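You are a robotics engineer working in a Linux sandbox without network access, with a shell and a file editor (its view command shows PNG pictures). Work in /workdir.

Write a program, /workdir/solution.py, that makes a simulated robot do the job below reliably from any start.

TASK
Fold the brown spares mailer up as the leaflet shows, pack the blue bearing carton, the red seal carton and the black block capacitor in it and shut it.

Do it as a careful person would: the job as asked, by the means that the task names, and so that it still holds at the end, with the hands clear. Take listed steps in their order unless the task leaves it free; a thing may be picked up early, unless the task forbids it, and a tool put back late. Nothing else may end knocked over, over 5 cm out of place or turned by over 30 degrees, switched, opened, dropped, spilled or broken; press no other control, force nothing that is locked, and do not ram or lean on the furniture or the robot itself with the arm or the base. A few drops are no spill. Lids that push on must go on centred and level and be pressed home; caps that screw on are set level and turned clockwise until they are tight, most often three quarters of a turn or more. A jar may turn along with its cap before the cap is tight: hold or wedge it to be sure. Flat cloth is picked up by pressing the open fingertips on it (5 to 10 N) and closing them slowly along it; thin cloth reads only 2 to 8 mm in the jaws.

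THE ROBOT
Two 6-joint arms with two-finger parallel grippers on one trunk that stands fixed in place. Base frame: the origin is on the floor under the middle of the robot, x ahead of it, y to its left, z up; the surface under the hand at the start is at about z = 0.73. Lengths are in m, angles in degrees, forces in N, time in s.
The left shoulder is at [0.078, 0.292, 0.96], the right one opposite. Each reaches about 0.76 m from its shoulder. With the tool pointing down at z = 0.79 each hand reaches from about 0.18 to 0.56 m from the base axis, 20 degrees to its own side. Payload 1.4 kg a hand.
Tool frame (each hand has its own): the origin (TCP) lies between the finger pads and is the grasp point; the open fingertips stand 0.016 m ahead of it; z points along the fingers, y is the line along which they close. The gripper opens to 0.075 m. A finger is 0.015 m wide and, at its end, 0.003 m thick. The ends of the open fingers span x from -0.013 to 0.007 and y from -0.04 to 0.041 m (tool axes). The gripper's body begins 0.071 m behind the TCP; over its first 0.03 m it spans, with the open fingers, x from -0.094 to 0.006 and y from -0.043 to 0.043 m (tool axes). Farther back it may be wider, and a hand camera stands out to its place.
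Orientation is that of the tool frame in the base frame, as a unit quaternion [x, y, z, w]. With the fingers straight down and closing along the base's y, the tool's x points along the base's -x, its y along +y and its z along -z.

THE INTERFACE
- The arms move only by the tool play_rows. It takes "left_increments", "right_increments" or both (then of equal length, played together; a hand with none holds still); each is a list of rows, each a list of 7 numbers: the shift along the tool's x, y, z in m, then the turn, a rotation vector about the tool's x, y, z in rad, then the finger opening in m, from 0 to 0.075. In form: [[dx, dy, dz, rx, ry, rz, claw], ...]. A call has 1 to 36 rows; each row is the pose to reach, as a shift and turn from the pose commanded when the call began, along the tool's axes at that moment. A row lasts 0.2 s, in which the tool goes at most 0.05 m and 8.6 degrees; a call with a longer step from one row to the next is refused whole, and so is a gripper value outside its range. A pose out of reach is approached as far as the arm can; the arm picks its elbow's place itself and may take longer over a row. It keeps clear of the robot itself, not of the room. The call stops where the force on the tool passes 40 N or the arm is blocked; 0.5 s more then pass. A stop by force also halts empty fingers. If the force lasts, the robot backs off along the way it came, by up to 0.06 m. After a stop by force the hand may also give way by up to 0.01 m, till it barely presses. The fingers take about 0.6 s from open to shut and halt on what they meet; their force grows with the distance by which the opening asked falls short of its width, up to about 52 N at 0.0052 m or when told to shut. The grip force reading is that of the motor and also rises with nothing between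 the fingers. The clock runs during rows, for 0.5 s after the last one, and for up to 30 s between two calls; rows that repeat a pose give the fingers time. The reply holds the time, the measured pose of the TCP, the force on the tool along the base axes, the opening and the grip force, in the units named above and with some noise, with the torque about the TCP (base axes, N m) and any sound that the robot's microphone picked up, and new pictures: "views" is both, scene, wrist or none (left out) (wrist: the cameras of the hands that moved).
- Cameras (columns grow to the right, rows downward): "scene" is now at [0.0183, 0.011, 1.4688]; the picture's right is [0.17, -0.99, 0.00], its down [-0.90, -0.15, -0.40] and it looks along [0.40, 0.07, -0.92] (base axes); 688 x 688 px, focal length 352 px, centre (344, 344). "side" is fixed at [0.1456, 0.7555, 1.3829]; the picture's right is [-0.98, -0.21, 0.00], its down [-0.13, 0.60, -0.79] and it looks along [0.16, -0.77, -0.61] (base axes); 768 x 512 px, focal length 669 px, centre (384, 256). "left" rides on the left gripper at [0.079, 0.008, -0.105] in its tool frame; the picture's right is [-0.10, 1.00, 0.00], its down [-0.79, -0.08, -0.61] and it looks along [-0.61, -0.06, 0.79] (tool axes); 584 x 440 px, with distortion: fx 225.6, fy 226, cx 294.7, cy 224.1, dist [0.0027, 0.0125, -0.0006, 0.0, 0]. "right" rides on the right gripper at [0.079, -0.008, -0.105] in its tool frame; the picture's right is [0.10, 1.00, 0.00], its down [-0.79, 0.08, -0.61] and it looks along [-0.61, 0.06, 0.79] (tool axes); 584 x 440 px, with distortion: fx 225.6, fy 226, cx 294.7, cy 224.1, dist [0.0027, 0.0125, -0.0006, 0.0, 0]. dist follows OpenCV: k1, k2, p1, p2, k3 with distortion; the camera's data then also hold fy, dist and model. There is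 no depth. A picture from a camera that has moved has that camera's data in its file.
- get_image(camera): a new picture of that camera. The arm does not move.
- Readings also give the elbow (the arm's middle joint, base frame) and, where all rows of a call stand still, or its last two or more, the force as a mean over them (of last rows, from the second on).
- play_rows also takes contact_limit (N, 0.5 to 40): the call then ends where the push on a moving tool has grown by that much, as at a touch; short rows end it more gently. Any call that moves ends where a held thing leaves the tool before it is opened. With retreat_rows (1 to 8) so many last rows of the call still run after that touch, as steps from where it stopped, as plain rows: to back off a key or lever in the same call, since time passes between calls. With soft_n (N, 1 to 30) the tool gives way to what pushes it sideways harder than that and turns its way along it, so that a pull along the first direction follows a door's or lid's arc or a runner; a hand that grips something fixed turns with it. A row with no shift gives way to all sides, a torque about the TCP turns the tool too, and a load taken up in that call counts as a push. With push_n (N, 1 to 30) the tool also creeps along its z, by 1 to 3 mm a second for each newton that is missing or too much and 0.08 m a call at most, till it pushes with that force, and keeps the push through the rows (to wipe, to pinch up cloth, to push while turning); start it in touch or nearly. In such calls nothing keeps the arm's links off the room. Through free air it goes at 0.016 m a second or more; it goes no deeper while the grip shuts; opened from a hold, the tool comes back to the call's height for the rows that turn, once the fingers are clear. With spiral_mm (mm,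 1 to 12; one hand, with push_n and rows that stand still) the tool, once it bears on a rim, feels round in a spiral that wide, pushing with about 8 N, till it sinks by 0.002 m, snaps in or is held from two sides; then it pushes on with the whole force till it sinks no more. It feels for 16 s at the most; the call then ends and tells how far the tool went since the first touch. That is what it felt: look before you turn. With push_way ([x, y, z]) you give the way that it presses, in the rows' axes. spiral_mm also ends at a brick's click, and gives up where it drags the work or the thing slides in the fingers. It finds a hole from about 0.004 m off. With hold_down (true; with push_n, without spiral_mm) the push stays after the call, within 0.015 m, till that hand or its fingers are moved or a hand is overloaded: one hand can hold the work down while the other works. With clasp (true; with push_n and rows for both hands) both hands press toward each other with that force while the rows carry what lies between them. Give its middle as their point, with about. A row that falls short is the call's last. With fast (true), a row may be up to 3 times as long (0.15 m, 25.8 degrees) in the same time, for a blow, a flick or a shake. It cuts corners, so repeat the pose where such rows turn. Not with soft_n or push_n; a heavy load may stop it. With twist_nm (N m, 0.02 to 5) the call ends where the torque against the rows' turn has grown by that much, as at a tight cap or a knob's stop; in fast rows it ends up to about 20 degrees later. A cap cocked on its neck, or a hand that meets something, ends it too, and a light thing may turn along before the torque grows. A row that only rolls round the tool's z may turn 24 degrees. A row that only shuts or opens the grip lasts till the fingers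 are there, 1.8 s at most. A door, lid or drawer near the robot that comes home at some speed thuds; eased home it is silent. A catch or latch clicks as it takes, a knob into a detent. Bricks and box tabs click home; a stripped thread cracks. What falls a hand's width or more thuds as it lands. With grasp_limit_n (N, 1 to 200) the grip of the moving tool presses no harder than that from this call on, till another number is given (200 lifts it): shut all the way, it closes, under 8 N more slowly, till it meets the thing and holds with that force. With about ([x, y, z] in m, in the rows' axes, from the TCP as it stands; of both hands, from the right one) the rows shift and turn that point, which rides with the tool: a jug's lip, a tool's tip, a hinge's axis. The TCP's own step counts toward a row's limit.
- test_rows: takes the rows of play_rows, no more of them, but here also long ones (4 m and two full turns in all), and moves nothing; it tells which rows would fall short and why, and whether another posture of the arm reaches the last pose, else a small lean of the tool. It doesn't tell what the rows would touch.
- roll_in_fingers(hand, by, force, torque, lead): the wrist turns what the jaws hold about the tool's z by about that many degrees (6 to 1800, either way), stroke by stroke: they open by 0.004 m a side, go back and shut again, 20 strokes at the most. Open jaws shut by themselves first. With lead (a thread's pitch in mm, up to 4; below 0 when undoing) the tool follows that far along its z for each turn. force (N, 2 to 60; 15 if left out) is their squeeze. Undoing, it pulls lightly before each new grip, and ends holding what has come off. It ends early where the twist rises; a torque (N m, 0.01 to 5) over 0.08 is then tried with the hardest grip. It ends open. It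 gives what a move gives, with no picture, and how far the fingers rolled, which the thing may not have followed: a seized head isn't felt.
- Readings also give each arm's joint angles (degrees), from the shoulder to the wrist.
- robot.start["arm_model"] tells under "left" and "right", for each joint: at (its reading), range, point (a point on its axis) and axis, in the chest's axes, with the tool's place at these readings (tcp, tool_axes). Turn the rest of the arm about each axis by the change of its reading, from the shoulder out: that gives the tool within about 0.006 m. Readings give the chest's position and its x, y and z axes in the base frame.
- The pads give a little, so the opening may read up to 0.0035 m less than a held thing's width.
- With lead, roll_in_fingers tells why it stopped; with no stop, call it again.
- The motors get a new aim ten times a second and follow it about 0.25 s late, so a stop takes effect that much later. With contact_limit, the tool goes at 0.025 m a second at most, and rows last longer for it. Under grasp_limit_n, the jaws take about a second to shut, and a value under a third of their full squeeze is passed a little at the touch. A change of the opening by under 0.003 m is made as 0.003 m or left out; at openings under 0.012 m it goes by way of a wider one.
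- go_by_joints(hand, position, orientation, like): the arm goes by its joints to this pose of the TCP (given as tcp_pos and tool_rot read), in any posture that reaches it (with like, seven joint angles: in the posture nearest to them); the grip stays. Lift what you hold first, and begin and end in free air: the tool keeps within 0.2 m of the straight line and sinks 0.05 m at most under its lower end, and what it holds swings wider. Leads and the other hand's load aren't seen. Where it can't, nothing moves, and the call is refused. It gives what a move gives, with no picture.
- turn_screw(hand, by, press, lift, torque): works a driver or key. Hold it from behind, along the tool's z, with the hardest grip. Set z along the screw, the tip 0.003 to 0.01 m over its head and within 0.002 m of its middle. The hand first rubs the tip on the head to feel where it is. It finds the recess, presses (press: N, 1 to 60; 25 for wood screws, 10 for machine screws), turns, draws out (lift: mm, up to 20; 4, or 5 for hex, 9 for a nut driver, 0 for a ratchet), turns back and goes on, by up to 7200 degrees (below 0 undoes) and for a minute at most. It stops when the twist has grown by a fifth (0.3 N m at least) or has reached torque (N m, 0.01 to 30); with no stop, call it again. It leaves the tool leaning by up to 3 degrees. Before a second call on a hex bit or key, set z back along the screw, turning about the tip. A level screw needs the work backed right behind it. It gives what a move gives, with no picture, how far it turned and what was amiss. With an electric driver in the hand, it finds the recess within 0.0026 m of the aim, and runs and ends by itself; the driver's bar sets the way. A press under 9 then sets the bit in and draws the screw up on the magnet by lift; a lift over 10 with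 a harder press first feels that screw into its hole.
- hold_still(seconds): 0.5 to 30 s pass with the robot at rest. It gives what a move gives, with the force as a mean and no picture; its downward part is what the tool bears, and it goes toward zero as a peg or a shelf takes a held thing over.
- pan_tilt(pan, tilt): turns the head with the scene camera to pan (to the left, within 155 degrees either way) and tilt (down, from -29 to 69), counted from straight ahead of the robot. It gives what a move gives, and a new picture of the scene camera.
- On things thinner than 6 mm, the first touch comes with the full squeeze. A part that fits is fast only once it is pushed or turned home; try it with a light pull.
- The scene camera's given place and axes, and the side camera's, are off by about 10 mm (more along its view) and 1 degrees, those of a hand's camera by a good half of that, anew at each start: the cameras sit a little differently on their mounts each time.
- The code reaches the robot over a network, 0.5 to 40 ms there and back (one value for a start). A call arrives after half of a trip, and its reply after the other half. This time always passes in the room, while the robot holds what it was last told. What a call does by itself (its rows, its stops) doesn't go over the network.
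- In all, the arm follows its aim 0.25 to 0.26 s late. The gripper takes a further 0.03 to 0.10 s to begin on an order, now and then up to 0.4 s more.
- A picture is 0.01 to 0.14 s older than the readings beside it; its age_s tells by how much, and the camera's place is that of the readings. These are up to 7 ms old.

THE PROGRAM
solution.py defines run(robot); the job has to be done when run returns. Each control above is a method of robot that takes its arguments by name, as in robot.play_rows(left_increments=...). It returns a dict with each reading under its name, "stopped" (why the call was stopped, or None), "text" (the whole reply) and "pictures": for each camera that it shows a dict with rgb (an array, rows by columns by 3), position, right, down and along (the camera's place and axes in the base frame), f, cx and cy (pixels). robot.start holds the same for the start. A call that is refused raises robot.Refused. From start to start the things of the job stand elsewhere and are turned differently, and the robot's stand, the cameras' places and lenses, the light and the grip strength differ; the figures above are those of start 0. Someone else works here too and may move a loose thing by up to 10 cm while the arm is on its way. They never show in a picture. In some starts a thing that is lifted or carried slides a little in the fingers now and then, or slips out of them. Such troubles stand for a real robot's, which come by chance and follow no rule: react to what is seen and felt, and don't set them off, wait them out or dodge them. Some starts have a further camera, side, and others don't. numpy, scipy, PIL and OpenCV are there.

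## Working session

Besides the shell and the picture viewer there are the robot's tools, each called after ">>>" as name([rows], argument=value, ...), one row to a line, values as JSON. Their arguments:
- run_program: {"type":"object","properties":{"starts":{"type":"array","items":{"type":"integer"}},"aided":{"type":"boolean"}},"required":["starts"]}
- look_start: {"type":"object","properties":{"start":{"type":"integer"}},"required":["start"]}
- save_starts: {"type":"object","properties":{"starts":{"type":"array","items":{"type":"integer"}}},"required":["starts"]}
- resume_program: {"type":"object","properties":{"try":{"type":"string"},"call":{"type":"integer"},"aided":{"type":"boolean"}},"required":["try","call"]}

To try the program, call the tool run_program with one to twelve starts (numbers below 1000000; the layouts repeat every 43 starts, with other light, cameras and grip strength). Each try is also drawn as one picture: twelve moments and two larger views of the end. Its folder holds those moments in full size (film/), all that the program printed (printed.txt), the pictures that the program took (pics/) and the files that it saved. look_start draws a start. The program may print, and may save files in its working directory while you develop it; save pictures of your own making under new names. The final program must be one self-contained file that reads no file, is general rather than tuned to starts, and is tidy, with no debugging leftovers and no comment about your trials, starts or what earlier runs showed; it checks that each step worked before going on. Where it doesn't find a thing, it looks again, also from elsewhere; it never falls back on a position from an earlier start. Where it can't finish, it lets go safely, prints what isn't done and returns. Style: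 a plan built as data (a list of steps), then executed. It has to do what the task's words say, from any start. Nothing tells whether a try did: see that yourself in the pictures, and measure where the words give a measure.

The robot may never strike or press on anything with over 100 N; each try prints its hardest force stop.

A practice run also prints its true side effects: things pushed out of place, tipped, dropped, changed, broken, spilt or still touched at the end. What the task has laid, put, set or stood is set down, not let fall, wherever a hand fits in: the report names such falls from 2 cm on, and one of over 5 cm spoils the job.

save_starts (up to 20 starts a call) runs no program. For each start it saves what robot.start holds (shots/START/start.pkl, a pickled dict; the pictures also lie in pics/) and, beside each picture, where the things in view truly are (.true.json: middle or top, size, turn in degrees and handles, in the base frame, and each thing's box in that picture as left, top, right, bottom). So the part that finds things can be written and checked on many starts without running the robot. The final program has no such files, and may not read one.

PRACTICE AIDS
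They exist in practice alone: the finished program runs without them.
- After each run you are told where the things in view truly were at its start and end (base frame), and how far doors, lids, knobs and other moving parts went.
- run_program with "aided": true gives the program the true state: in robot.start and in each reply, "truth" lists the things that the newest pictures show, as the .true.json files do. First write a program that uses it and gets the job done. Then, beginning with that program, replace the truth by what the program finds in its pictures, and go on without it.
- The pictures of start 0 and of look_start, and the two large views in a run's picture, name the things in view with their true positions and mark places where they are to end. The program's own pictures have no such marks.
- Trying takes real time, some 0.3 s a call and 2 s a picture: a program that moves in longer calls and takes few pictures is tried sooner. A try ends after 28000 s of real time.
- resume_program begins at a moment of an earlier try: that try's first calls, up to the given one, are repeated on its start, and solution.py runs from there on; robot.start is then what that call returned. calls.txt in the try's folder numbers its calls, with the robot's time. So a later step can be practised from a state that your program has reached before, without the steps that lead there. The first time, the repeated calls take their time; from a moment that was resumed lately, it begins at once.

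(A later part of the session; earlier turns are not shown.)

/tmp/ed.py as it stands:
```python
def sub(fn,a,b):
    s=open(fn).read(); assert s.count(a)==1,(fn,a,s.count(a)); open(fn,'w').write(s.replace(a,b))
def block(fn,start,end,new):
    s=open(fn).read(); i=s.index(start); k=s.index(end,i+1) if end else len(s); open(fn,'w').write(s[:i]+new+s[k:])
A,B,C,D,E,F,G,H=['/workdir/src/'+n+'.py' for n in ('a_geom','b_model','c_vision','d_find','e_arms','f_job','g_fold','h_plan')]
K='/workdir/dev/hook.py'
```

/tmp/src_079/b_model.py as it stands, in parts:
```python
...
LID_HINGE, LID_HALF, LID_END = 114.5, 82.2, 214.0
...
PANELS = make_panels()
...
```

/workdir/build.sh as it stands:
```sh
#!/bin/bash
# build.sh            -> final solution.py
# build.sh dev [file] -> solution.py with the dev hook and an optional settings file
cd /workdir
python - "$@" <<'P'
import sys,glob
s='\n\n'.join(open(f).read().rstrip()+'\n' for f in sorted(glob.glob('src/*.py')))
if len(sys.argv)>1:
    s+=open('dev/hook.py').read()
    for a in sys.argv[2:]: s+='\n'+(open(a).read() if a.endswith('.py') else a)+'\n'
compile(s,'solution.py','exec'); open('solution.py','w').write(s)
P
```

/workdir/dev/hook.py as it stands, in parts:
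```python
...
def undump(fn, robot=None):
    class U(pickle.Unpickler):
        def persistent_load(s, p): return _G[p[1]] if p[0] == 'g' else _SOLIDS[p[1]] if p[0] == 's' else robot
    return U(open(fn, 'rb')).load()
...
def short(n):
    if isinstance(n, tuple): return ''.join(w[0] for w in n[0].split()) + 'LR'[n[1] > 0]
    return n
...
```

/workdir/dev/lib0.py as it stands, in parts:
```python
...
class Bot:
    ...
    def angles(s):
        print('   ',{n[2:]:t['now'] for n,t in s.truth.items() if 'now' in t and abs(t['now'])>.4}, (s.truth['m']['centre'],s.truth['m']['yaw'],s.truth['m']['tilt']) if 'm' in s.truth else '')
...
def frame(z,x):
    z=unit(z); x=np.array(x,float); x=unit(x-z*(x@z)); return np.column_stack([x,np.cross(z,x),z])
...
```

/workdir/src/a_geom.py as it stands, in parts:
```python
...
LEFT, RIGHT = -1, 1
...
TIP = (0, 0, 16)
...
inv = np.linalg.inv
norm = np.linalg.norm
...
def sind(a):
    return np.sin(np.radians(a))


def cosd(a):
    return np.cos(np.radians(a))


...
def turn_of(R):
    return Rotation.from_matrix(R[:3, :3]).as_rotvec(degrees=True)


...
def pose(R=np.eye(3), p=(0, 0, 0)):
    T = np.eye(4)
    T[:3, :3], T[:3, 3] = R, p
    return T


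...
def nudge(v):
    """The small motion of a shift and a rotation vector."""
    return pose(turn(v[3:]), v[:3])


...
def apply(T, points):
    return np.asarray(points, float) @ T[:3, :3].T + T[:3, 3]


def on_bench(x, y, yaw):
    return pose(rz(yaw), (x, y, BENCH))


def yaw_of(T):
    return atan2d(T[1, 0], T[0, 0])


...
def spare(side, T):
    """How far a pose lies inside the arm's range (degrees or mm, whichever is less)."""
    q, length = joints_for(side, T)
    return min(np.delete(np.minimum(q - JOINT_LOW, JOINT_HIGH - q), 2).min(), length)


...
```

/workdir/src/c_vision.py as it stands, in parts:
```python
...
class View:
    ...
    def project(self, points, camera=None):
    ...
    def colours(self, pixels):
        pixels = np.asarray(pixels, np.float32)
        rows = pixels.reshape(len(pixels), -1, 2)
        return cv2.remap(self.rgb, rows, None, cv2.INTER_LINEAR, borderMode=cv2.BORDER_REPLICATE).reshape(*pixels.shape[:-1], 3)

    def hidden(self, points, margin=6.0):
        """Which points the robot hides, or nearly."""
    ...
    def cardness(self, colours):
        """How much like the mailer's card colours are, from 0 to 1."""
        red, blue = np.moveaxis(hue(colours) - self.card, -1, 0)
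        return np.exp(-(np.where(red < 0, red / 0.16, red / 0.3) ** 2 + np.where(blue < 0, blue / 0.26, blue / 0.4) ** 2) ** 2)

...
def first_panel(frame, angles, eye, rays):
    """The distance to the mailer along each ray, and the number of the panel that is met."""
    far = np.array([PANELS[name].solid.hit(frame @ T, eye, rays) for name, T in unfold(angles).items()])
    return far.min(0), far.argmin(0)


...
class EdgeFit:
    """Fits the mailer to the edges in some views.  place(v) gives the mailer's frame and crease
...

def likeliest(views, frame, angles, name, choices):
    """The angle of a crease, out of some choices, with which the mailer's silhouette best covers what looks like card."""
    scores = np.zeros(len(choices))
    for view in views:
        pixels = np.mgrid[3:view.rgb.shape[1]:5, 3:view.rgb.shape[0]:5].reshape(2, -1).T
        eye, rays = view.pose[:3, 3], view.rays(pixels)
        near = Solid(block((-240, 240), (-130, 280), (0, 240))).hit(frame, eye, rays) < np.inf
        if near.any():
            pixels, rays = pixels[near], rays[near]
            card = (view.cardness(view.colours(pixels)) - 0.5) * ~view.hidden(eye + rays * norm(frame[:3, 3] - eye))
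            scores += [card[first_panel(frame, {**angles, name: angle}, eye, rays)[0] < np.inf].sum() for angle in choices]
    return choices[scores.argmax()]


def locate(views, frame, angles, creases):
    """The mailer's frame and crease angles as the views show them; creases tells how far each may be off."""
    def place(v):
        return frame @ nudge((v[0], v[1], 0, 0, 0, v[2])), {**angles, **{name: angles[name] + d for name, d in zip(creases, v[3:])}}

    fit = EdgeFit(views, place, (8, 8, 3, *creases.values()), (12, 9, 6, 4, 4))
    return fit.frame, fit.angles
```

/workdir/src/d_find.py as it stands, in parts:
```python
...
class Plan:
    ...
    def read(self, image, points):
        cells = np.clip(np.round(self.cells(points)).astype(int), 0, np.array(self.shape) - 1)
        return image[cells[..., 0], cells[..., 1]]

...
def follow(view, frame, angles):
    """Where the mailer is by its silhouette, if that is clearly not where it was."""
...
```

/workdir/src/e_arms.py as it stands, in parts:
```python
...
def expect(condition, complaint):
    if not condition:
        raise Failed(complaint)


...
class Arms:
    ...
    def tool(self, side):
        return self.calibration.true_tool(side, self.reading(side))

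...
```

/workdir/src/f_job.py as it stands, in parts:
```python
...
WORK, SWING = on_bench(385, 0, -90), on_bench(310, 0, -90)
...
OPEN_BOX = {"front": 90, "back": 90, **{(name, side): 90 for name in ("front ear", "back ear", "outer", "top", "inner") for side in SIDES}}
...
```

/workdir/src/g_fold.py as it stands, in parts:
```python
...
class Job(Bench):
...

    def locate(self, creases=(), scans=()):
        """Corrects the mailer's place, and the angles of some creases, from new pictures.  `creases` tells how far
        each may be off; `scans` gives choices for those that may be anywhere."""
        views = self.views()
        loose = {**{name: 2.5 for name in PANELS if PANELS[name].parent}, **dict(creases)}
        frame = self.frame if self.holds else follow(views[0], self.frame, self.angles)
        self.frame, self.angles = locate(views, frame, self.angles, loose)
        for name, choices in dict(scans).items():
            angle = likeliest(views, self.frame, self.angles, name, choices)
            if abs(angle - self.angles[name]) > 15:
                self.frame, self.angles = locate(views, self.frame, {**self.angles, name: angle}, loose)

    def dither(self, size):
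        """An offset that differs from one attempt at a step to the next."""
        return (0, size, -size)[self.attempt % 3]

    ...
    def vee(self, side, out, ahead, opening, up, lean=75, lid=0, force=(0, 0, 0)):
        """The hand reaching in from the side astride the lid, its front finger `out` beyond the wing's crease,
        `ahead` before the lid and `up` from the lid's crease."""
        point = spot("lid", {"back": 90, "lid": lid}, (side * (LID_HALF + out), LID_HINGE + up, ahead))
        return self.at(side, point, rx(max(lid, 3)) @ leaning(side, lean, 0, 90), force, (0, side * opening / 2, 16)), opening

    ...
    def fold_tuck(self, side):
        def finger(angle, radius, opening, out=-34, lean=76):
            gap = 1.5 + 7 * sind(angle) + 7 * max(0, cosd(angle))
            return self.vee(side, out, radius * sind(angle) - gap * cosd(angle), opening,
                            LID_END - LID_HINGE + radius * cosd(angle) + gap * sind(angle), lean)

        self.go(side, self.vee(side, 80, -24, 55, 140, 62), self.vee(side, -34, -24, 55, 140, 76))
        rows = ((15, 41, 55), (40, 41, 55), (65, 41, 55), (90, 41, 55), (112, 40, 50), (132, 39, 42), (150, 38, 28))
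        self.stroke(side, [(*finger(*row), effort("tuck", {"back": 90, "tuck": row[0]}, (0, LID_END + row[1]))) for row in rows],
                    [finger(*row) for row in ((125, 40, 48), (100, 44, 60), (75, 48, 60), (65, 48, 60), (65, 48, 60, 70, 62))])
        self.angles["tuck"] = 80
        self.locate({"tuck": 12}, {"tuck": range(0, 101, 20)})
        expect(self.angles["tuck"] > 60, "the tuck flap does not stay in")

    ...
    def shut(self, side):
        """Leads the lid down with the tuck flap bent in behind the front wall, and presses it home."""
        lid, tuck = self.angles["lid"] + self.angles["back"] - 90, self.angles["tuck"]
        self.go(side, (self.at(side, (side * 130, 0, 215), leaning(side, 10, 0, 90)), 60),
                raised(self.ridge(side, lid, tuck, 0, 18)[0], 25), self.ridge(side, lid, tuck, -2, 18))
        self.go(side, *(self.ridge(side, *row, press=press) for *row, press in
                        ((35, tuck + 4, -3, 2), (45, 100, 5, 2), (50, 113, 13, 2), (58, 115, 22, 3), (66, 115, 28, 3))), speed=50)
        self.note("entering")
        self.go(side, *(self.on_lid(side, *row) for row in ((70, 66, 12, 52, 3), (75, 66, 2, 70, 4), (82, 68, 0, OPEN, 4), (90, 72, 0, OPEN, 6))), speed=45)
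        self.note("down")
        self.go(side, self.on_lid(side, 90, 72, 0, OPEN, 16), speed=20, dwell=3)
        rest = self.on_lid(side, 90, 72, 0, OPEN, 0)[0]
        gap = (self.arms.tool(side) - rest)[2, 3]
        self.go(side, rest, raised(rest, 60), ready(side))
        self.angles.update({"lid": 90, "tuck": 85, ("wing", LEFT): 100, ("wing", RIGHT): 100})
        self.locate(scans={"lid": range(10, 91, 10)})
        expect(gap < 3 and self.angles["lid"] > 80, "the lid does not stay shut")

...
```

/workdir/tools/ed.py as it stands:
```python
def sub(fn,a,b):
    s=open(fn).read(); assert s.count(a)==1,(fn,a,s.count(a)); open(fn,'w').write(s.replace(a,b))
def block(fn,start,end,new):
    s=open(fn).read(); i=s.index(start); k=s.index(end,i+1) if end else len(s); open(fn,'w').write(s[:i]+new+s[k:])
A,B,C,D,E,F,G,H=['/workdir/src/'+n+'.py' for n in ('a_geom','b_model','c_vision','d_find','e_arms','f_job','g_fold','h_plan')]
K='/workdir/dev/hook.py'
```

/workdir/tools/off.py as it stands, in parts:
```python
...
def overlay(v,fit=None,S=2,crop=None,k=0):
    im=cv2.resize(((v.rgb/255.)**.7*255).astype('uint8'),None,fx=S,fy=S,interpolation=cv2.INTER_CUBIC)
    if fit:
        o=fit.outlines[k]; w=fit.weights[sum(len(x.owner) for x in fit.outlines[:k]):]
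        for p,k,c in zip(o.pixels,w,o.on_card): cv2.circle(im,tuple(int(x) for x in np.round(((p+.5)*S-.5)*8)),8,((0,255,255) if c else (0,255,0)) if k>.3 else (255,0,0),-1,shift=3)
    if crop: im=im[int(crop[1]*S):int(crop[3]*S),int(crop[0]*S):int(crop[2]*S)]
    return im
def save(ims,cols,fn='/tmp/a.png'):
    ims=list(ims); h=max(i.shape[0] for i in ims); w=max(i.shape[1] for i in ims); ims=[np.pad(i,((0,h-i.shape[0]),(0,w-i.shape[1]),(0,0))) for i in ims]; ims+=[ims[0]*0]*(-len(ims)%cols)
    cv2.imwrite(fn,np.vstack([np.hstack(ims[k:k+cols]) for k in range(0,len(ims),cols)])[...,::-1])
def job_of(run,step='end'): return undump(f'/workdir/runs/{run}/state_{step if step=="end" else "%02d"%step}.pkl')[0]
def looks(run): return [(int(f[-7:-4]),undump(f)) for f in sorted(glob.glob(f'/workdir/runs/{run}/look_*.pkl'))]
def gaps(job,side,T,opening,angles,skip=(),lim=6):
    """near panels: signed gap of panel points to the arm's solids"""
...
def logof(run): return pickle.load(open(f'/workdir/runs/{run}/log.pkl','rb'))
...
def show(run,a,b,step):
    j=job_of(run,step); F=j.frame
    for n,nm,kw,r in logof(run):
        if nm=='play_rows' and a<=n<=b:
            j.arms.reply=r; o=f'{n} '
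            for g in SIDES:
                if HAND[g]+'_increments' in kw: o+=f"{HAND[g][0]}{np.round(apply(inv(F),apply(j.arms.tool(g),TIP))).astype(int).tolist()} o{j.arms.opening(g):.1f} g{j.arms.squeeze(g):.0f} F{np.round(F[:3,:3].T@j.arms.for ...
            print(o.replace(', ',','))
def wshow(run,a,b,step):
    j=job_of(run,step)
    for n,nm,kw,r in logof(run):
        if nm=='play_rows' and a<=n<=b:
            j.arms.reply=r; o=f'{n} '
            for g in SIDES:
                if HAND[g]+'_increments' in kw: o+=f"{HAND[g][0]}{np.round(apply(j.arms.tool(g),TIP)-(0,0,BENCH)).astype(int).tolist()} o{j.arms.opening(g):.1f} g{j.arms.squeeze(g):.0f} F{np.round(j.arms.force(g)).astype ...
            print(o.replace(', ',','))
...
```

```bash
cd /workdir && sed -n 236,264p src/a_geom.py; cat > /tmp/t.py <<'E'
exec(open('/workdir/tools/off.py').read())
j=job_of('085_start12',23); print(j.frame[:2,3],yaw_of(j.frame),{short(k):round(v) for k,v in j.angles.items()})
side=LEFT
def finger(angle, radius, opening, out=-34, lean=76):
    gap = 1.5 + 7 * sind(angle) + 7 * max(0, cosd(angle))
    return j.vee(side, out, radius * sind(angle) - gap * cosd(angle), opening, LID_END - LID_HINGE + radius * cosd(angle) + gap * sind(angle), lean)
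for row in ((15, 41, 55), (40, 41, 55), (65, 41, 55), (90, 41, 55), (112, 40, 50), (132, 39, 42), (150, 38, 28)):
    T,o=finger(*row); print(row,np.round(apply(inv(j.frame)@T,TIP)),gaps(j,side,T,o,{**OPEN_BOX,'tuck':row[0]},lim=15))
L=dict(looks('085_start12')); ims=[]
for n in (380,393):
  d=L[n]; V=d['views']
  for k,v in enumerate(V):
    c=v.project(apply(d['frame'],[(0,30,100)]))[0]; r=(70,150,150)[k]; S=(4.3,2,2)[k]
    ims.append(overlay(v,None,S*.8,(max(c[0]-r,0),max(c[1]-r,0),c[0]+r,c[1]+r),k))
save(ims,3)
d=L[393]; V=d['views']; loose = {**{name: 2.5 for name in PANELS if PANELS[name].parent}, 'tuck':12}
fr,an=locate(V,d['frame'],d['angles'],loose); print(fr[:2,3],yaw_of(fr),{short(k):round(v) for k,v in an.items()}, likeliest(V,fr,an,'tuck',range(0,101,20)))
E
python /tmp/t.py
```

```text
def finger_part(rows, way):
    return Solid([(x, way * y, z) for z, x0, x1, thick in rows for x in (x0, x1) for y in (0, thick)])


FINGER_ROWS = ((16, -7, 6.5, 3), (0, -17, 7, 5), (-10, -27, 7, 7), (-30, -46, 7, 15),
               (-42, -60, 7, 20), (-52, -77, 7, 24), (-58, -96, 7, 25), (-71, -96, 7, 25))
FINGER = {way: [finger_part(FINGER_ROWS[a:b], way) for a, b in ((0, 3), (2, 5), (4, 8))] for way in (-1, 1)}
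PALM = [Solid(block((-97, 10), (-50, 50), (-90, -71))), Solid(drum(2, (-44, 0), 31, (-200, -90)))]
CAMERA_MOUNT = [Solid(block((-15, 80), (-10, 10), (-134, -122))), Solid(block((66, 103), (-22, 22), (-140, -102)))]
WRIST = [Solid(drum(0, (0, 0), 32, (-92, -36)) + block((-92, -36), (-32, 32), (-50,))),
         Solid(drum(1, (0, -74), 36, (-38, 38)) + block((-40, 30), (-38, 38), (-44,)))]
LIMB = Solid(drum(2, (0, 0), 45, (-25, 270)))
BEAM = Solid(block((-80, 155), (-430, 430), (795, 880)))


def arm_solids(side, T, opening, camera=True):
    """The bodies of an arm whose tool is at T, each with its pose."""
    _, places, ways = arm_at(side, joints_for(side, T)[0])

    def link(start, end, origin):
        u = unit(places[end] - places[start])
        return pose(np.column_stack([cross(ways[1], u), ways[1], u]), places[origin])

    return ([(s, T @ shift(y=way * opening / 2)) for way in (-1, 1) for s in FINGER[way]]
            + [(s, T) for s in PALM + (CAMERA_MOUNT if camera else [])]
            + [(s, link(3, 4, 4)) for s in WRIST] + [(LIMB, link(2, 3, 2)), (LIMB, link(1, 2, 1))])


[393.2   4.7] -90.37619815122713 {'base': 0, 'front': 92, 'back': 92, 'lid': 2, 'tuck': 1, 'feL': 90, 'beL': 90, 'wL': 0, 'oL': 90, 'tL': 90, 'iL': 93, 'feR': 90, 'beR': 93, 'wR': -1, 'oR': 90, 'tR': 94, 'iR': 97}
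(15, 41, 55) [-48.  78. 208.] {'tuck': (2, 1)}
(40, 41, 55) [-48.  61. 204.] {'tuck': (3, 0)}
(65, 41, 55) [-48.  46. 192.] {'tuck': (2, 0)}
(90, 41, 55) [-48.  38. 174.] {'lid': (13, 3), 'tuck': (1, 0)}
(112, 40, 50) [-48.  36. 158.] {'lid': (8, 3), 'tuck': (1, 0), 'wL': (9, 3)}
(132, 39, 42) [-48.  39. 144.] {'lid': (6, 4), 'tuck': (0, 0), 'wL': (6, 4)}
(150, 38, 28) [-48.  42. 134.] {'lid': (2, 4), 'tuck': (1, 0), 'wL': (2, 4)}
[371.3   6.3] -87.01369545760936 {'base': 0, 'front': 91, 'back': 86, 'lid': -9, 'tuck': 74, 'feL': 90, 'beL': 90, 'wL': 10, 'oL': 91, 'tL': 90, 'iL': 93, 'feR': 90, 'beR': 93, 'wR': -1, 'oR': 89, 'tR': 93, 'iR': 97} 80
```

View /tmp/a.png

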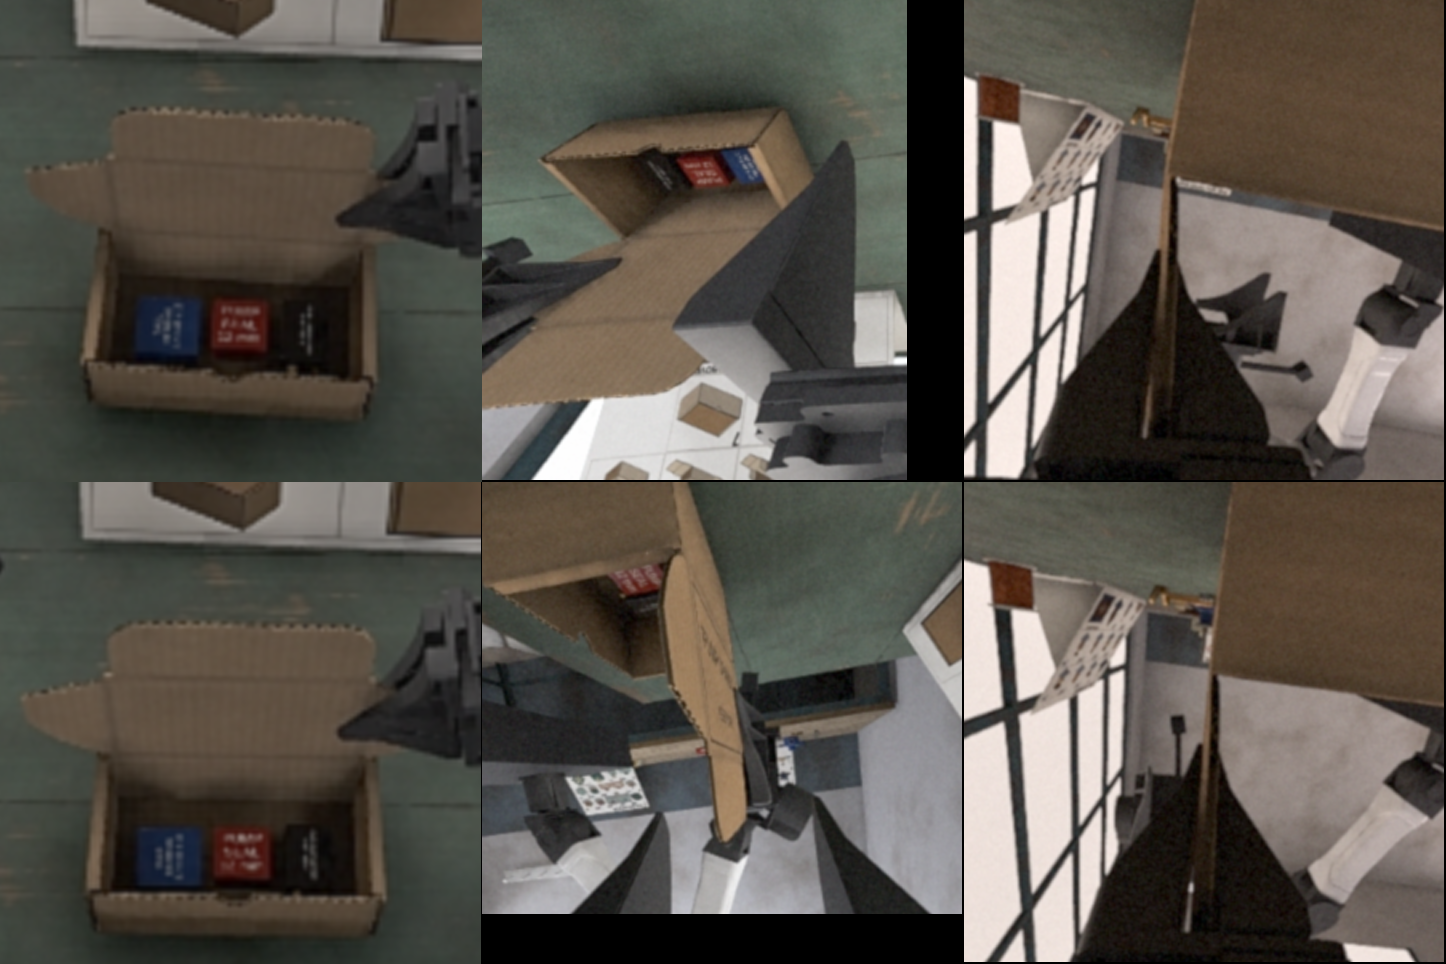

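```bash
cd /workdir && cat > /tmp/t.py <<'E'
exec(open('/workdir/tools/off.py').read())
def cover(views, frame, angles):
    total=0
    for view in views:
        pixels = np.mgrid[3:view.rgb.shape[1]:5, 3:view.rgb.shape[0]:5].reshape(2, -1).T
        eye, rays = view.pose[:3, 3], view.rays(pixels)
        m=first_panel(frame, angles, eye, rays)[0] < np.inf
        if m.any():
            total+=((view.cardness(view.colours(pixels[m])) - 0.5) * ~view.hidden(eye + rays[m] * norm(frame[:3, 3] - eye))).sum()
    return total
def loc(views, frame, angles, creases):
    def place(v): return frame @ nudge((v[0], v[1], 0, 0, 0, v[2])), {**angles, **{name: angles[name] + d for name, d in zip(creases, v[3:])}}
    return EdgeFit(views, place, (8, 8, 3, *creases.values()), (12, 9, 6, 4, 4))
for run,n,name,ch in (('085_start12',393,'tuck',(0,40,80)),('085_start29',359,'tuck',(0,40,80)),('085_start0',417,'tuck',(0,40,80)),('085_start12',437,'lid',(30,50,70,90)),('085_start0',457,'lid',(30,50,70,90))):
    L=dict(looks(run)); n=min(L,key=lambda k:abs(k-n)); d=L[n]; V=d['views']
    loose = {**{k: 2.5 for k in PANELS if PANELS[k].parent}, name:10}
    print(run,n,d['step'],{k[2:]:t['now'] for k,t in d['truth'].items() if k in('m lid','m tuck flap')})
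    for a in ch:
        t=time.time(); f=loc(V,d['frame'],{**d['angles'],name:a},loose); t1=time.time()
        print('  ',a,np.round(f.frame[:2,3]),{k:round(f.angles[k]) for k in('back','lid','tuck')},round(f.support),round(f.share,2),[round(cover([v],f.frame,f.angles)) for v in V],round(t1-t,1),round(time.time()-t1,1))
d=dict(looks('085_start12'))[393]; A={**d['angles'],'tuck':0}
for k in range(3):
    f=loc([d['views'][k]],on_bench(372,6,-88),A,{'lid':.1}); print(k,f.frame[:2,3],yaw_of(f.frame),f.share)
j=job_of('085_start12',23); j.frame=WORK
for up in (26,50,62,70):
    T,o=j.vee(RIGHT,-20,1.5,3,up,72); print(up,round(spare(RIGHT,T)),gaps(j,RIGHT,T,3,{**OPEN_BOX,'tuck':152},lim=15), round(spare(RIGHT,j.vee(RIGHT,-20,1.5,3,up,80)[0])))
E
python /tmp/t.py
```

```text
085_start12 393 fold the tuck flap {'lid': 2.4, 'tuck flap': 0.7}
   0 [372.   5.] {'back': 90, 'lid': 2, 'tuck': 0} 243 0.56 [100, 317, 843] 0.3 0.2
   40 [371.   6.] {'back': 86, 'lid': -9, 'tuck': 75} 182 0.4 [95, 261, 793] 0.3 0.2
   80 [371.   6.] {'back': 86, 'lid': -8, 'tuck': 74} 180 0.39 [95, 260, 794] 0.3 0.2
085_start29 359 fold the tuck flap {'lid': 2.2, 'tuck flap': 80.4}
   0 [387.   4.] {'back': 89, 'lid': 2, 'tuck': 0} 162 0.35 [43, 193, 822] 0.3 0.2
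   40 [387.   4.] {'back': 90, 'lid': 1, 'tuck': 40} 160 0.37 [62, 190, 823] 0.3 0.2
   80 [387.   4.] {'back': 92, 'lid': 1, 'tuck': 83} 213 0.44 [63, 224, 827] 0.3 0.2
085_start0 417 fold the tuck flap {'tuck flap': 79.9, 'lid': 3.6}
   0 [388.   0.] {'back': 91, 'lid': 2, 'tuck': 1} 175 0.4 [61, 195, 740] 0.3 0.2
   40 [388.   0.] {'back': 92, 'lid': 3, 'tuck': 41} 196 0.42 [77, 196, 739] 0.3 0.2
   80 [388.  -0.] {'back': 92, 'lid': 2, 'tuck': 83} 221 0.47 [77, 212, 742] 0.3 0.2
085_start12 437 shut the lid {'tuck flap': -21.0}
   30 [370.   2.] {'back': 90, 'lid': 21, 'tuck': 83} 231 0.32 [20, 104, 127] 0.3 0.1
   50 [370.   2.] {'back': 94, 'lid': 41, 'tuck': 84} 252 0.42 [34, 160, 150] 0.3 0.1
   70 [370.   2.] {'back': 92, 'lid': 58, 'tuck': 83} 225 0.34 [34, 148, 142] 0.3 0.1
   90 [370.   2.] {'back': 92, 'lid': 97, 'tuck': 85} 220 0.41 [34, 151, 139] 0.3 0.1
085_start0 457 shut the lid {}
   30 [376.  -1.] {'back': 97, 'lid': 19, 'tuck': 82} 210 0.34 [93, 117, 114] 0.3 0.1
   50 [376.  -2.] {'back': 92, 'lid': 46, 'tuck': 85} 217 0.37 [93, 154, 172] 0.3 0.1
   70 [376.  -2.] {'back': 92, 'lid': 65, 'tuck': 93} 213 0.32 [93, 185, 199] 0.3 0.1
   90 [376.  -1.] {'back': 92, 'lid': 92, 'tuck': 85} 284 0.51 [93, 207, 215] 0.3 0.1
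0 [371.7   5.1] -87.87213653215188 0.5928743076003109
1 [372.3   5. ] -88.12366521293119 0.3014390901460526
2 [367.7   5.4] -84.7507429194398 0.3206577705834797
26 20 {'lid': (-2, 1), 'tuck': (5, 4), 'wR': (-3, 1)} 12
50 20 {'lid': (-2, 1), 'tuck': (0, 4), 'wR': (-2, 1)} 12
62 20 {'lid': (-2, 1), 'tuck': (-3, 3), 'wR': (-2, 1)} 12
70 20 {'lid': (-2, 0), 'tuck': (-4, 3), 'wR': (-1, 1)} 12
```

```bash
cd /workdir && cat > /tmp/e.py <<'E'
exec(open('/workdir/tools/ed.py').read())
s=open(C).read(); i=s.index('def likeliest'); s=s[:i]+'''def locate(views, frame, angles, creases):
    """Fits the mailer's frame and crease angles to the views; creases tells how far each may be off."""
    def place(v):
        return frame @ nudge((v[0], v[1], 0, 0, 0, v[2])), {**angles, **{name: angles[name] + d for name, d in zip(creases, v[3:])}}

    return EdgeFit(views, place, (8, 8, 3, *creases.values()), (12, 9, 6, 4, 4))
'''; open(C,'w').write(s)
block(G,'    def locate(self','    def dither','''    def locate(self, creases=(), doubts=()):
        """Corrects the mailer's place, and the angles of its creases, from new pictures.  `creases` tells which of them
        may be far off, and how far; `doubts` are quite other angles that some of them may have."""
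        views = self.views()
        loose = {**{name: 2.5 for name in PANELS if PANELS[name].parent}, **dict(creases)}
        frame = self.frame if self.holds else follow(views[0], self.frame, self.angles)
        fit = max((locate(views, frame, {**self.angles, **doubt}, loose) for doubt in ({}, *doubts)), key=lambda fit: fit.support * fit.share)
        self.frame, self.angles = fit.frame, fit.angles

''')
sub(G,'''self.locate({"tuck": 12}, {"tuck": range(0, 101, 20)})''','''self.locate({"tuck": 12}, [{"tuck": angle} for angle in (0, 25, 50)])''')
sub(G,'''self.locate(scans={"lid": range(10, 91, 10)})
        expect(gap < 3 and self.angles["lid"] > 80''','''self.locate({"lid": 4}, [{"lid": lid, "tuck": tuck} for lid in (30, 45, 60) for tuck in (80, 40, 0)])
        expect(gap < 3 and self.angles["lid"] > 80''')
E
python /tmp/e.py; grep -n "^\(22\|23\) " runs/085_start12/printed.txt; python - <<'E'
exec(open('/workdir/tools/off.py').read())
print([undump(f'/workdir/runs/085_start12/state_{i}.pkl')[1] for i in (22,23,24)])
wshow('085_start12',297,312,19)
show('085_start12',113,128,8)
E
./build.sh dev "NOTES=lambda i: True" "VERBOSE=lambda i: True" "RESUME=('085_start12',22)" "STOP=24" "RETRY=lambda i:False" "NOTECAMS=('scene','left')"
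```

```text
[371, 380, 393]
297 l[270,271,202] o24.4 g0 F[0,-1,0] 
301 l[469,366,77] o67.9 g0 F[0,0,0] 
303 l[468,365,40] o67.9 g0 F[0,1,0] 
304 l[468,364,37] o67.9 g0 F[0,1,0] 
305 l[467,364,5] o67.9 g0 F[1,0,-1] 
306 l[467,364,4] o0.0 g34 F[0,0,0] 
307 l[467,364,4] o67.9 g0 F[0,0,0] 
308 l[466,364,76] o67.9 g0 F[1,1,-1] 
312 l[466,365,75] o67.9 g0 F[0,-1,0] 
114 r[71,-82,11] o75.1 g0 F[0,-1,0] 
115 r[70,-82,11] o75.1 g0 F[1,0,0] 
116 r[70,-82,9] o75.1 g0 F[0,1,0] 
117 r[70,-82,8] o74.8 g0 F[2,-2,5] 
118 r[73,-81,6] o74.8 g0 F[0,-3,17] 
119 r[74,-76,5] o49.0 g6 F[-1,-1,10] 
121 l[-74,-78,22] o74.2 g0 F[1,-2,14] 
122 l[-73,-79,26] o74.8 g0 F[2,1,0] 
123 l[-70,-83,14] o75.1 g0 F[0,1,-1] 
124 l[-273,-96,199] o75.1 g0 F[0,-1,0] 
125 r[69,-65,9] o22.3 g5 F[1,-1,7] 
126 r[67,-58,10] o16.2 g2 F[0,-1,0] 
127 r[72,-58,7] o15.1 g2 F[-1,0,3] 
128 r[73,-55,7] o3.5 g6 F[-1,-1,6] 
```

>>> resume_program(try="085_start12", call=371, aided=true)

```text
start 12: the program ran to its end; ended at 530 s after 44 calls; force stops 1, the hardest at 40 N; side effects: pk mailer lid is still touched; pk mailer right dust is still touched; picture: runs/086_start12/film.png
truly, at the start (base frame, m): brown spares mailer middle [0.318, -0.105, 0.731], turned -105.0 degrees; blue bearing carton middle [0.243, 0.119, 0.738], turned 60.0 degrees; brown spares mailer inside top [0.322, -0.106, 0.733], turned -105.0 degrees; red seal carton middle [0.56, 0.214, 0.74], turned -97.0 degrees; black block capacitor middle [0.472, -0.365, 0.739], turned 151.0 degrees; brown spares mailer right outer wall middle [0.285, -0.226, 0.731], turned to -0.0 degrees (shut 90.0, open 0.0); brown spares mailer right back ear middle [0.367, -0.235, 0.731], turned to 0.0 degrees (shut 90.0, open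 0.0); brown spares mailer right wall top middle [0.276, -0.259, 0.731], turned to -0.0 degrees (shut 90.0, open 0.0); brown spares mailer right inner wall middle [0.267, -0.292, 0.731], turned to -0.0 degrees (shut 90.0, open 0.0); brown spares mailer right front ear middle [0.21, -0.192, 0.731], turned to -0.0 degrees (shut 90.0, open 0.0); brown spares mailer back wall middle [0.398, -0.127, 0.731], turned to -0.0 degrees (shut 90.0, open 0.0); brown spares mailer right lid wing middle [0.449, -0.25, 0.731], turned to 0.0 degrees (shut 90.0, open 0.0); brown spares mailer left front ear middle [0.269, 0.025, 0.731], turned to -0.0 degrees (shut 90.0, open 0.0); brown spares mailer front wall middle [0.238, -0.083, 0.731], turned to 0.0 degrees (shut 90.0, open 0.0); brown spares mailer left wall top middle [0.36, 0.049, 0.731], turned to -0.0 degrees (shut 90.0, open 0.0); brown spares mailer left inner wall middle [0.369, 0.082, 0.731], turned to -0.0 degrees (shut 90.0, open 0.0)
truly, at the end (base frame, m): brown spares mailer middle [0.375, -0.014, 0.732], turned -91.0 degrees; blue bearing carton middle [0.372, 0.032, 0.741], turned 0.0 degrees; brown spares mailer inside top [0.379, -0.014, 0.733], turned -91.0 degrees; red seal carton middle [0.375, -0.018, 0.743], turned -90.0 degrees; black block capacitor middle [0.371, -0.064, 0.742], turned 179.0 degrees; brown spares mailer right lid wing middle [0.422, -0.119, 0.844], turned to 1.6 degrees (shut 90.0, open 0.0); brown spares mailer right wall top middle [0.374, -0.104, 0.795], turned to 80.0 degrees (shut 90.0, open 0.0); brown spares mailer right back ear middle [0.402, -0.104, 0.762], turned to 89.5 degrees (shut 90.0, open 0.0); brown spares mailer lid middle [0.425, -0.014, 0.844], turned to 2.2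 degrees (shut 90.0, open 0.0); brown spares mailer right inner wall middle [0.374, -0.1, 0.765], turned to 99.2 degrees (shut 90.0, open 0.0); brown spares mailer right outer wall middle [0.374, -0.107, 0.763], turned to 89.6 degrees (shut 90.0, open 0.0); brown spares mailer left lid wing middle [0.426, 0.091, 0.844], turned to 1.8 degrees (shut 90.0, open 0.0); brown spares mailer back wall middle [0.427, -0.014, 0.763], turned to 89.9 degrees (shut 90.0, open 0.0); brown spares mailer right front ear middle [0.344, -0.103, 0.762], turned to 89.5 degrees (shut 90.0, open 0.0); brown spares mailer tuck flap middle [0.422, -0.014, 0.922], turned to 1.0 degrees (shut 90.0, open 0.0); brown spares mailer front wall middle [0.323, -0.013, 0.763], turned to 89.5 degrees (shut 90.0, open 0.0)
truly, parts that move: brown spares mailer right outer wall turns from 90 (shut) to 0 (open) degrees: -0 at the start, -0 to 90.4 on the way, 89.6 at the end; brown spares mailer right back ear turns from 90 (shut) to 0 (open) degrees: 0 at the start, 0 to 168.8 on the way, 89.5 at the end; brown spares mailer right wall top turns from 90 (shut) to 0 (open) degrees: -0 at the start, -0.1 to 98.7 on the way, 80 at the end; brown spares mailer right inner wall turns from 90 (shut) to 0 (open) degrees: -0 at the start, -0 to 110.6 on the way, 99.2 at the end; brown spares mailer right front ear turns from 90 (shut) to 0 (open) degrees: -0 at the start, -0 to 172 on the way, 89.5 at the end; brown spares mailer back wall turns from 90 (shut) to 0 (open) degrees: -0 at the start, -0 to 138.5 on the way, 89.9 at the end; brown spares mailer right lid wing turns from 90 (shut) to 0 (open) degrees: 0 at the start, 0 to 2.2 on the way, 1.6 at the end; brown spares mailer left front ear turns from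 90 (shut) to 0 (open) degrees: -0 at the start, -0 to 172 on the way, 89.5 at the end
22 [371] hold the lid: 392,4,-91/394,-14,-93,t1 tL90/80 tR100/80
   [384] [0. 4. 1.]: t1 l53.9[-1,-2,0] r2.0[0,-1,7]
   [387] [1. 2. 1.]: tuck7  l53.9[-2,3,2] r2.3[0,-2,4]
   [390] [ 1. -8.  0.]: tuck12  l53.6[-2,6,5] r2.3[1,-4,3]
   [393] [  3. -20.  -2.]:  l53.4[-3,7,8] r2.6[3,-4,-1]
   [396] [  4. -20.  -6.]:  l49.6[-9,6,14] r2.9[4,-5,-2]
   [399] [  4. -20.  -1.]: wL14  l42.0[-4,6,7] r2.6[4,-5,-2]
   [402] [  6. -20.   7.]: lid2 tuck2  l28.7[-2,3,2] r2.3[2,-2,0]
   [405] [  7. -20.  14.]:  l28.7[-4,4,1] r2.3[4,-1,-2]
23 [380-412] FAIL 372,5,-88/375,-14,-91 tuck0/1 tR96/80 :: the tuck flap does not stay in
```

```bash
cd /workdir && ls runs/086_start12/pics | grep png | tr '\n' ' '; cat > /tmp/t.py <<'E'
exec(open('/workdir/tools/off.py').read())
S=sorted(glob.glob('/workdir/runs/086_start12/pics/*_scene.png'))[2:8]; Lf=sorted(glob.glob('/workdir/runs/086_start12/pics/*_left.png'))[2:8]
g=lambda f:((cv2.imread(f)[...,::-1]/255.)**.7*255).astype('uint8')
save([cv2.resize(g(f)[270:400,230:430],None,fx=1.6,fy=1.6) for f in S]+[cv2.resize(g(f)[60:380,130:450],None,fx=1,fy=1) for f in Lf],6)
E
python /tmp/t.py
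```

```text
415_scene.png 416_left.png 417_right.png 421_scene.png 422_left.png 423_right.png 426_scene.png 427_left.png 429_scene.png 430_left.png 432_scene.png 433_left.png 435_scene.png 436_left.png 438_scene.png 439_left.png 441_scene.png 442_left.png 444_scene.png 445_left.png 447_scene.png 448_left.png 450_scene.png 451_left.png 452_right.png 453_scene.png 454_left.png 455_right.png 456_scene.png 457_left.png 458_right.png 
```

View /tmp/a.png

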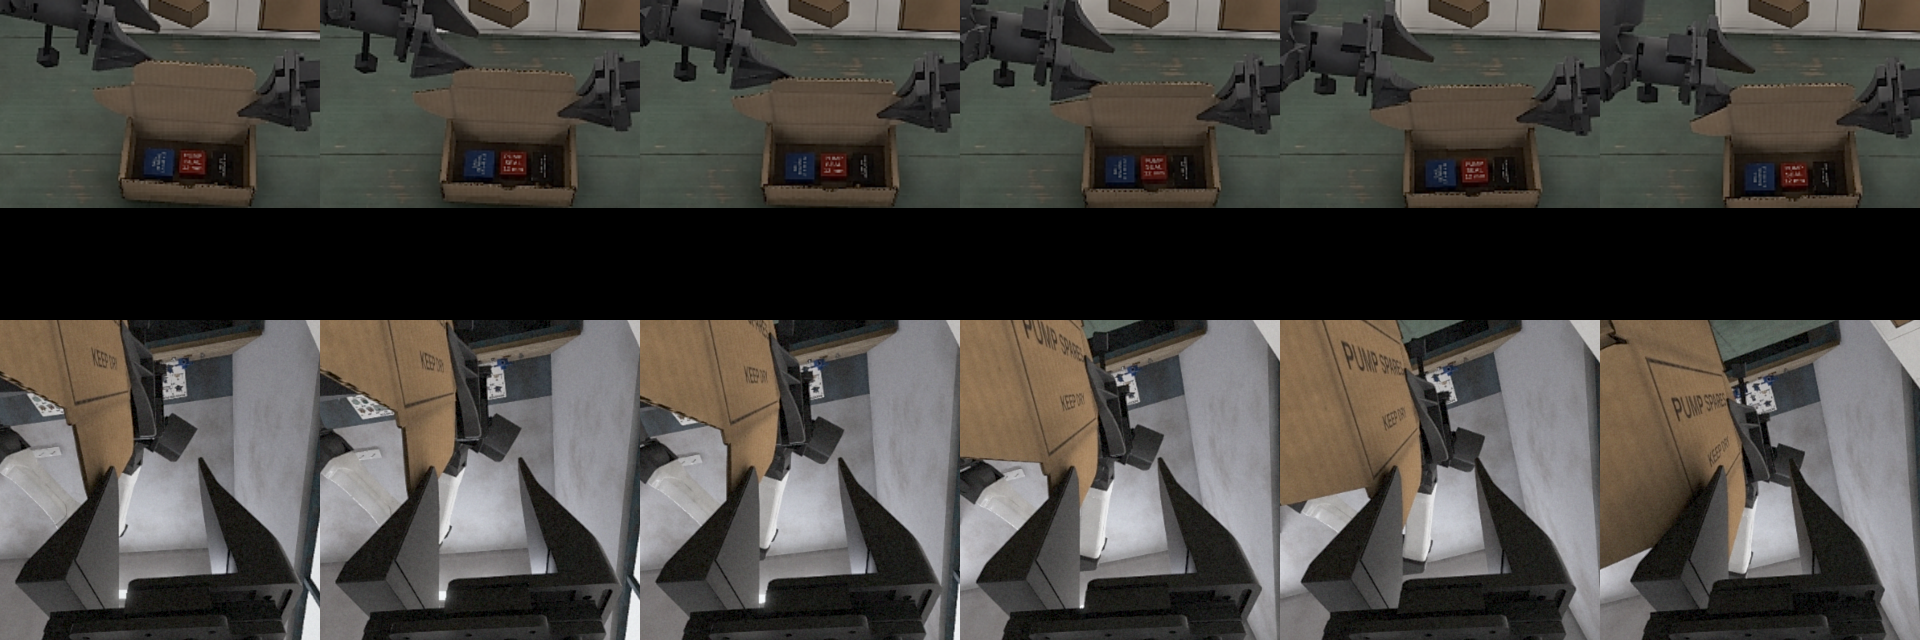

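```bash
cd /workdir && cat > /tmp/t.py <<'E'
exec(open('/workdir/tools/off.py').read())
for run in ('085_start12','085_start0'):
  a=undump(f'/workdir/runs/{run}/state_24.pkl')[1]; b=undump(f'/workdir/runs/{run}/state_25.pkl')[1]
  print(run); show(run,a,b,24)
# holder: asked vs actual, torque readings
for run,st in (('085_start12',23),('085_start0',23),('085_start29',23)):
  j=job_of(run,st); a=undump(f'/workdir/runs/{run}/state_23.pkl')[1]; print(run)
  R0=None
  for n,nm,kw,r in logof(run):
    if nm=='play_rows' and a<n<=a+7:
        j.arms.reply=r; T=inv(j.frame)@j.arms.tool(RIGHT); R0=T if R0 is None else R0
        print(n,np.round(turn_of(T[:3,:3]@R0[:3,:3].T),1),np.round(j.frame[:3,:3].T@np.array(r['right_torque'])*10,1),np.round(j.frame[:3,:3].T@np.array(r['left_torque'])*10,1))
E
python /tmp/t.py
```

```text
085_start12
394 l[-125,97,121] o50.2 g0 F[0,1,-1] 
395 l[-123,73,122] o53.1 g0 F[0,1,0] r[68,53,99] o2.0 g57 F[0,-2,3] 
396 l[-115,57,122] o53.1 g0 F[-1,5,-1] r[68,53,99] o2.3 g57 F[0,-4,2] 
397 l[-99,44,121] o53.1 g0 F[-2,2,0] r[68,53,99] o2.3 g57 F[1,-1,4] 
398 l[-83,39,120] o49.9 g0 F[-2,1,1] r[67,53,100] o2.3 g57 F[1,-1,3] 
399 l[-69,41,117] o43.8 g0 F[-1,-1,0] r[66,53,100] o2.0 g57 F[2,0,7] 
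400 l[-61,46,114] o35.1 g0 F[-1,0,2] r[66,52,100] o2.0 g57 F[1,0,2] 
401 l[-58,51,109] o23.8 g0 F[-2,-1,0] r[66,51,100] o2.0 g57 F[1,1,6] 
402 l[-58,49,109] o20.9 g0 F[-1,0,0] r[66,51,100] o2.0 g57 F[1,2,6] 
403 l[-55,53,108] o6.4 g14 F[-1,2,3] r[69,55,99] o2.0 g57 F[1,-4,3] 
404 l[-55,53,108] o6.4 g14 F[-1,3,2] 
405 l[-55,53,108] o6.4 g14 F[-1,4,2] 
406 l[-55,53,108] o6.4 g14 F[0,3,2] 
407 l[-55,53,108] o6.4 g14 F[-2,3,1] 
408 l[-55,53,108] o6.4 g15 F[-1,3,2] 
085_start0
418 l[-125,97,121] o51.2 g0 F[0,0,0] 
419 l[-124,72,120] o51.2 g0 F[-1,3,-1] r[63,49,99] o2.2 g52 F[1,-1,5] 
420 l[-117,57,120] o51.1 g0 F[-1,2,1] r[63,49,99] o2.2 g52 F[1,-2,3] 
421 l[-101,43,120] o51.2 g0 F[-2,1,1] r[63,49,99] o2.2 g52 F[1,1,4] 
422 l[-83,38,120] o51.2 g0 F[-2,2,0] r[62,48,99] o2.2 g52 F[2,-1,3] 
423 l[-69,38,120] o42.2 g0 F[-2,-1,0] r[62,46,100] o2.2 g52 F[2,1,3] 
424 l[-61,39,117] o33.6 g1 F[-1,-1,0] r[62,46,100] o2.2 g52 F[-1,1,4] 
425 l[-57,45,112] o21.2 g1 F[0,-1,0] r[62,45,100] o2.2 g52 F[-1,3,4] 
426 l[-57,44,111] o21.1 g0 F[-1,-1,1] r[62,45,100] o2.2 g52 F[0,3,5] 
427 l[-54,48,108] o5.8 g34 F[1,2,1] r[64,48,99] o2.2 g52 F[0,1,2] 
428 l[-54,48,108] o5.6 g35 F[-1,1,1] 
085_start12
381 [0. 0. 0.] [-0.2 -1.6 -0.1] [-0.4  0.2 -0.5]
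382 [-0.4  0.1 -0.1] [-0.7 -1.7  0. ] [0. 0. 0.]
383 [0.1 0.2 0. ] [ 1.8 -4.4  2.3] [-0.5  0.3 -0.8]
384 [1.1 0.7 0.9] [ 4.7 -5.2  4.9] [-1.8  0.6 -1.5]
385 [1.4 1.3 2.1] [ 6.1 -2.   7. ] [-2.1  1.  -2.3]
386 [1.3 1.9 2.9] [ 6.7 -3.   7.8] [-5.5  2.6 -4.4]
387 [-0.3  2.5  3.5] [ 5.5 -6.9  7.2] [-4.6  1.1 -3.1]
085_start0
405 [0. 0. 0.] [-0.8 -1.8 -0.3] [ 0.1  0.4 -0.1]
406 [-0.   0.  -0.1] [ 0.1 -3.1  1.1] [-0.4  0.  -0.5]
407 [0.3 0.4 0.7] [ 1.9 -7.   3.2] [-0.5  0.2 -0.1]
408 [1.  0.9 1.3] [ 3.6 -5.5  3.8] [-1.8  0.  -0.8]
409 [1.2 1.1 1.7] [ 3.2 -0.5  3.2] [-1.6 -0.9 -0.2]
410 [1.6 1.3 2. ] [ 2.5 -6.2  1.1] [-1.9 -0.5 -0.2]
411 [1.3 1.5 2.1] [ 1.3 -4.7 -0.3] [-1.1 -0.7  0.2]
085_start29
347 [0. 0. 0.] [-0.7 -1.7  0.3] [-0.1  0.3  0.2]
348 [-0.4 -0.2 -0.1] [ 0.5 -1.   0.7] [-0.3 -0.3 -0.5]
349 [0.8 0.1 0.4] [2.9 0.1 1.6] [-0.9  0.4 -0.5]
350 [1.6 0.6 0.9] [3.8 1.4 4. ] [-1.5  0.5 -1.1]
351 [2.  0.7 1.3] [ 4.  -4.8  3.5] [-1.8 -0.7 -0.3]
352 [1.8 0.9 1.5] [ 2.2 -2.2  0.6] [-1.4 -0.8  0.3]
353 [1.5 1.1 1.6] [ 1.1 -5.8 -0.6] [-1.3 -0.7  0.3]
```

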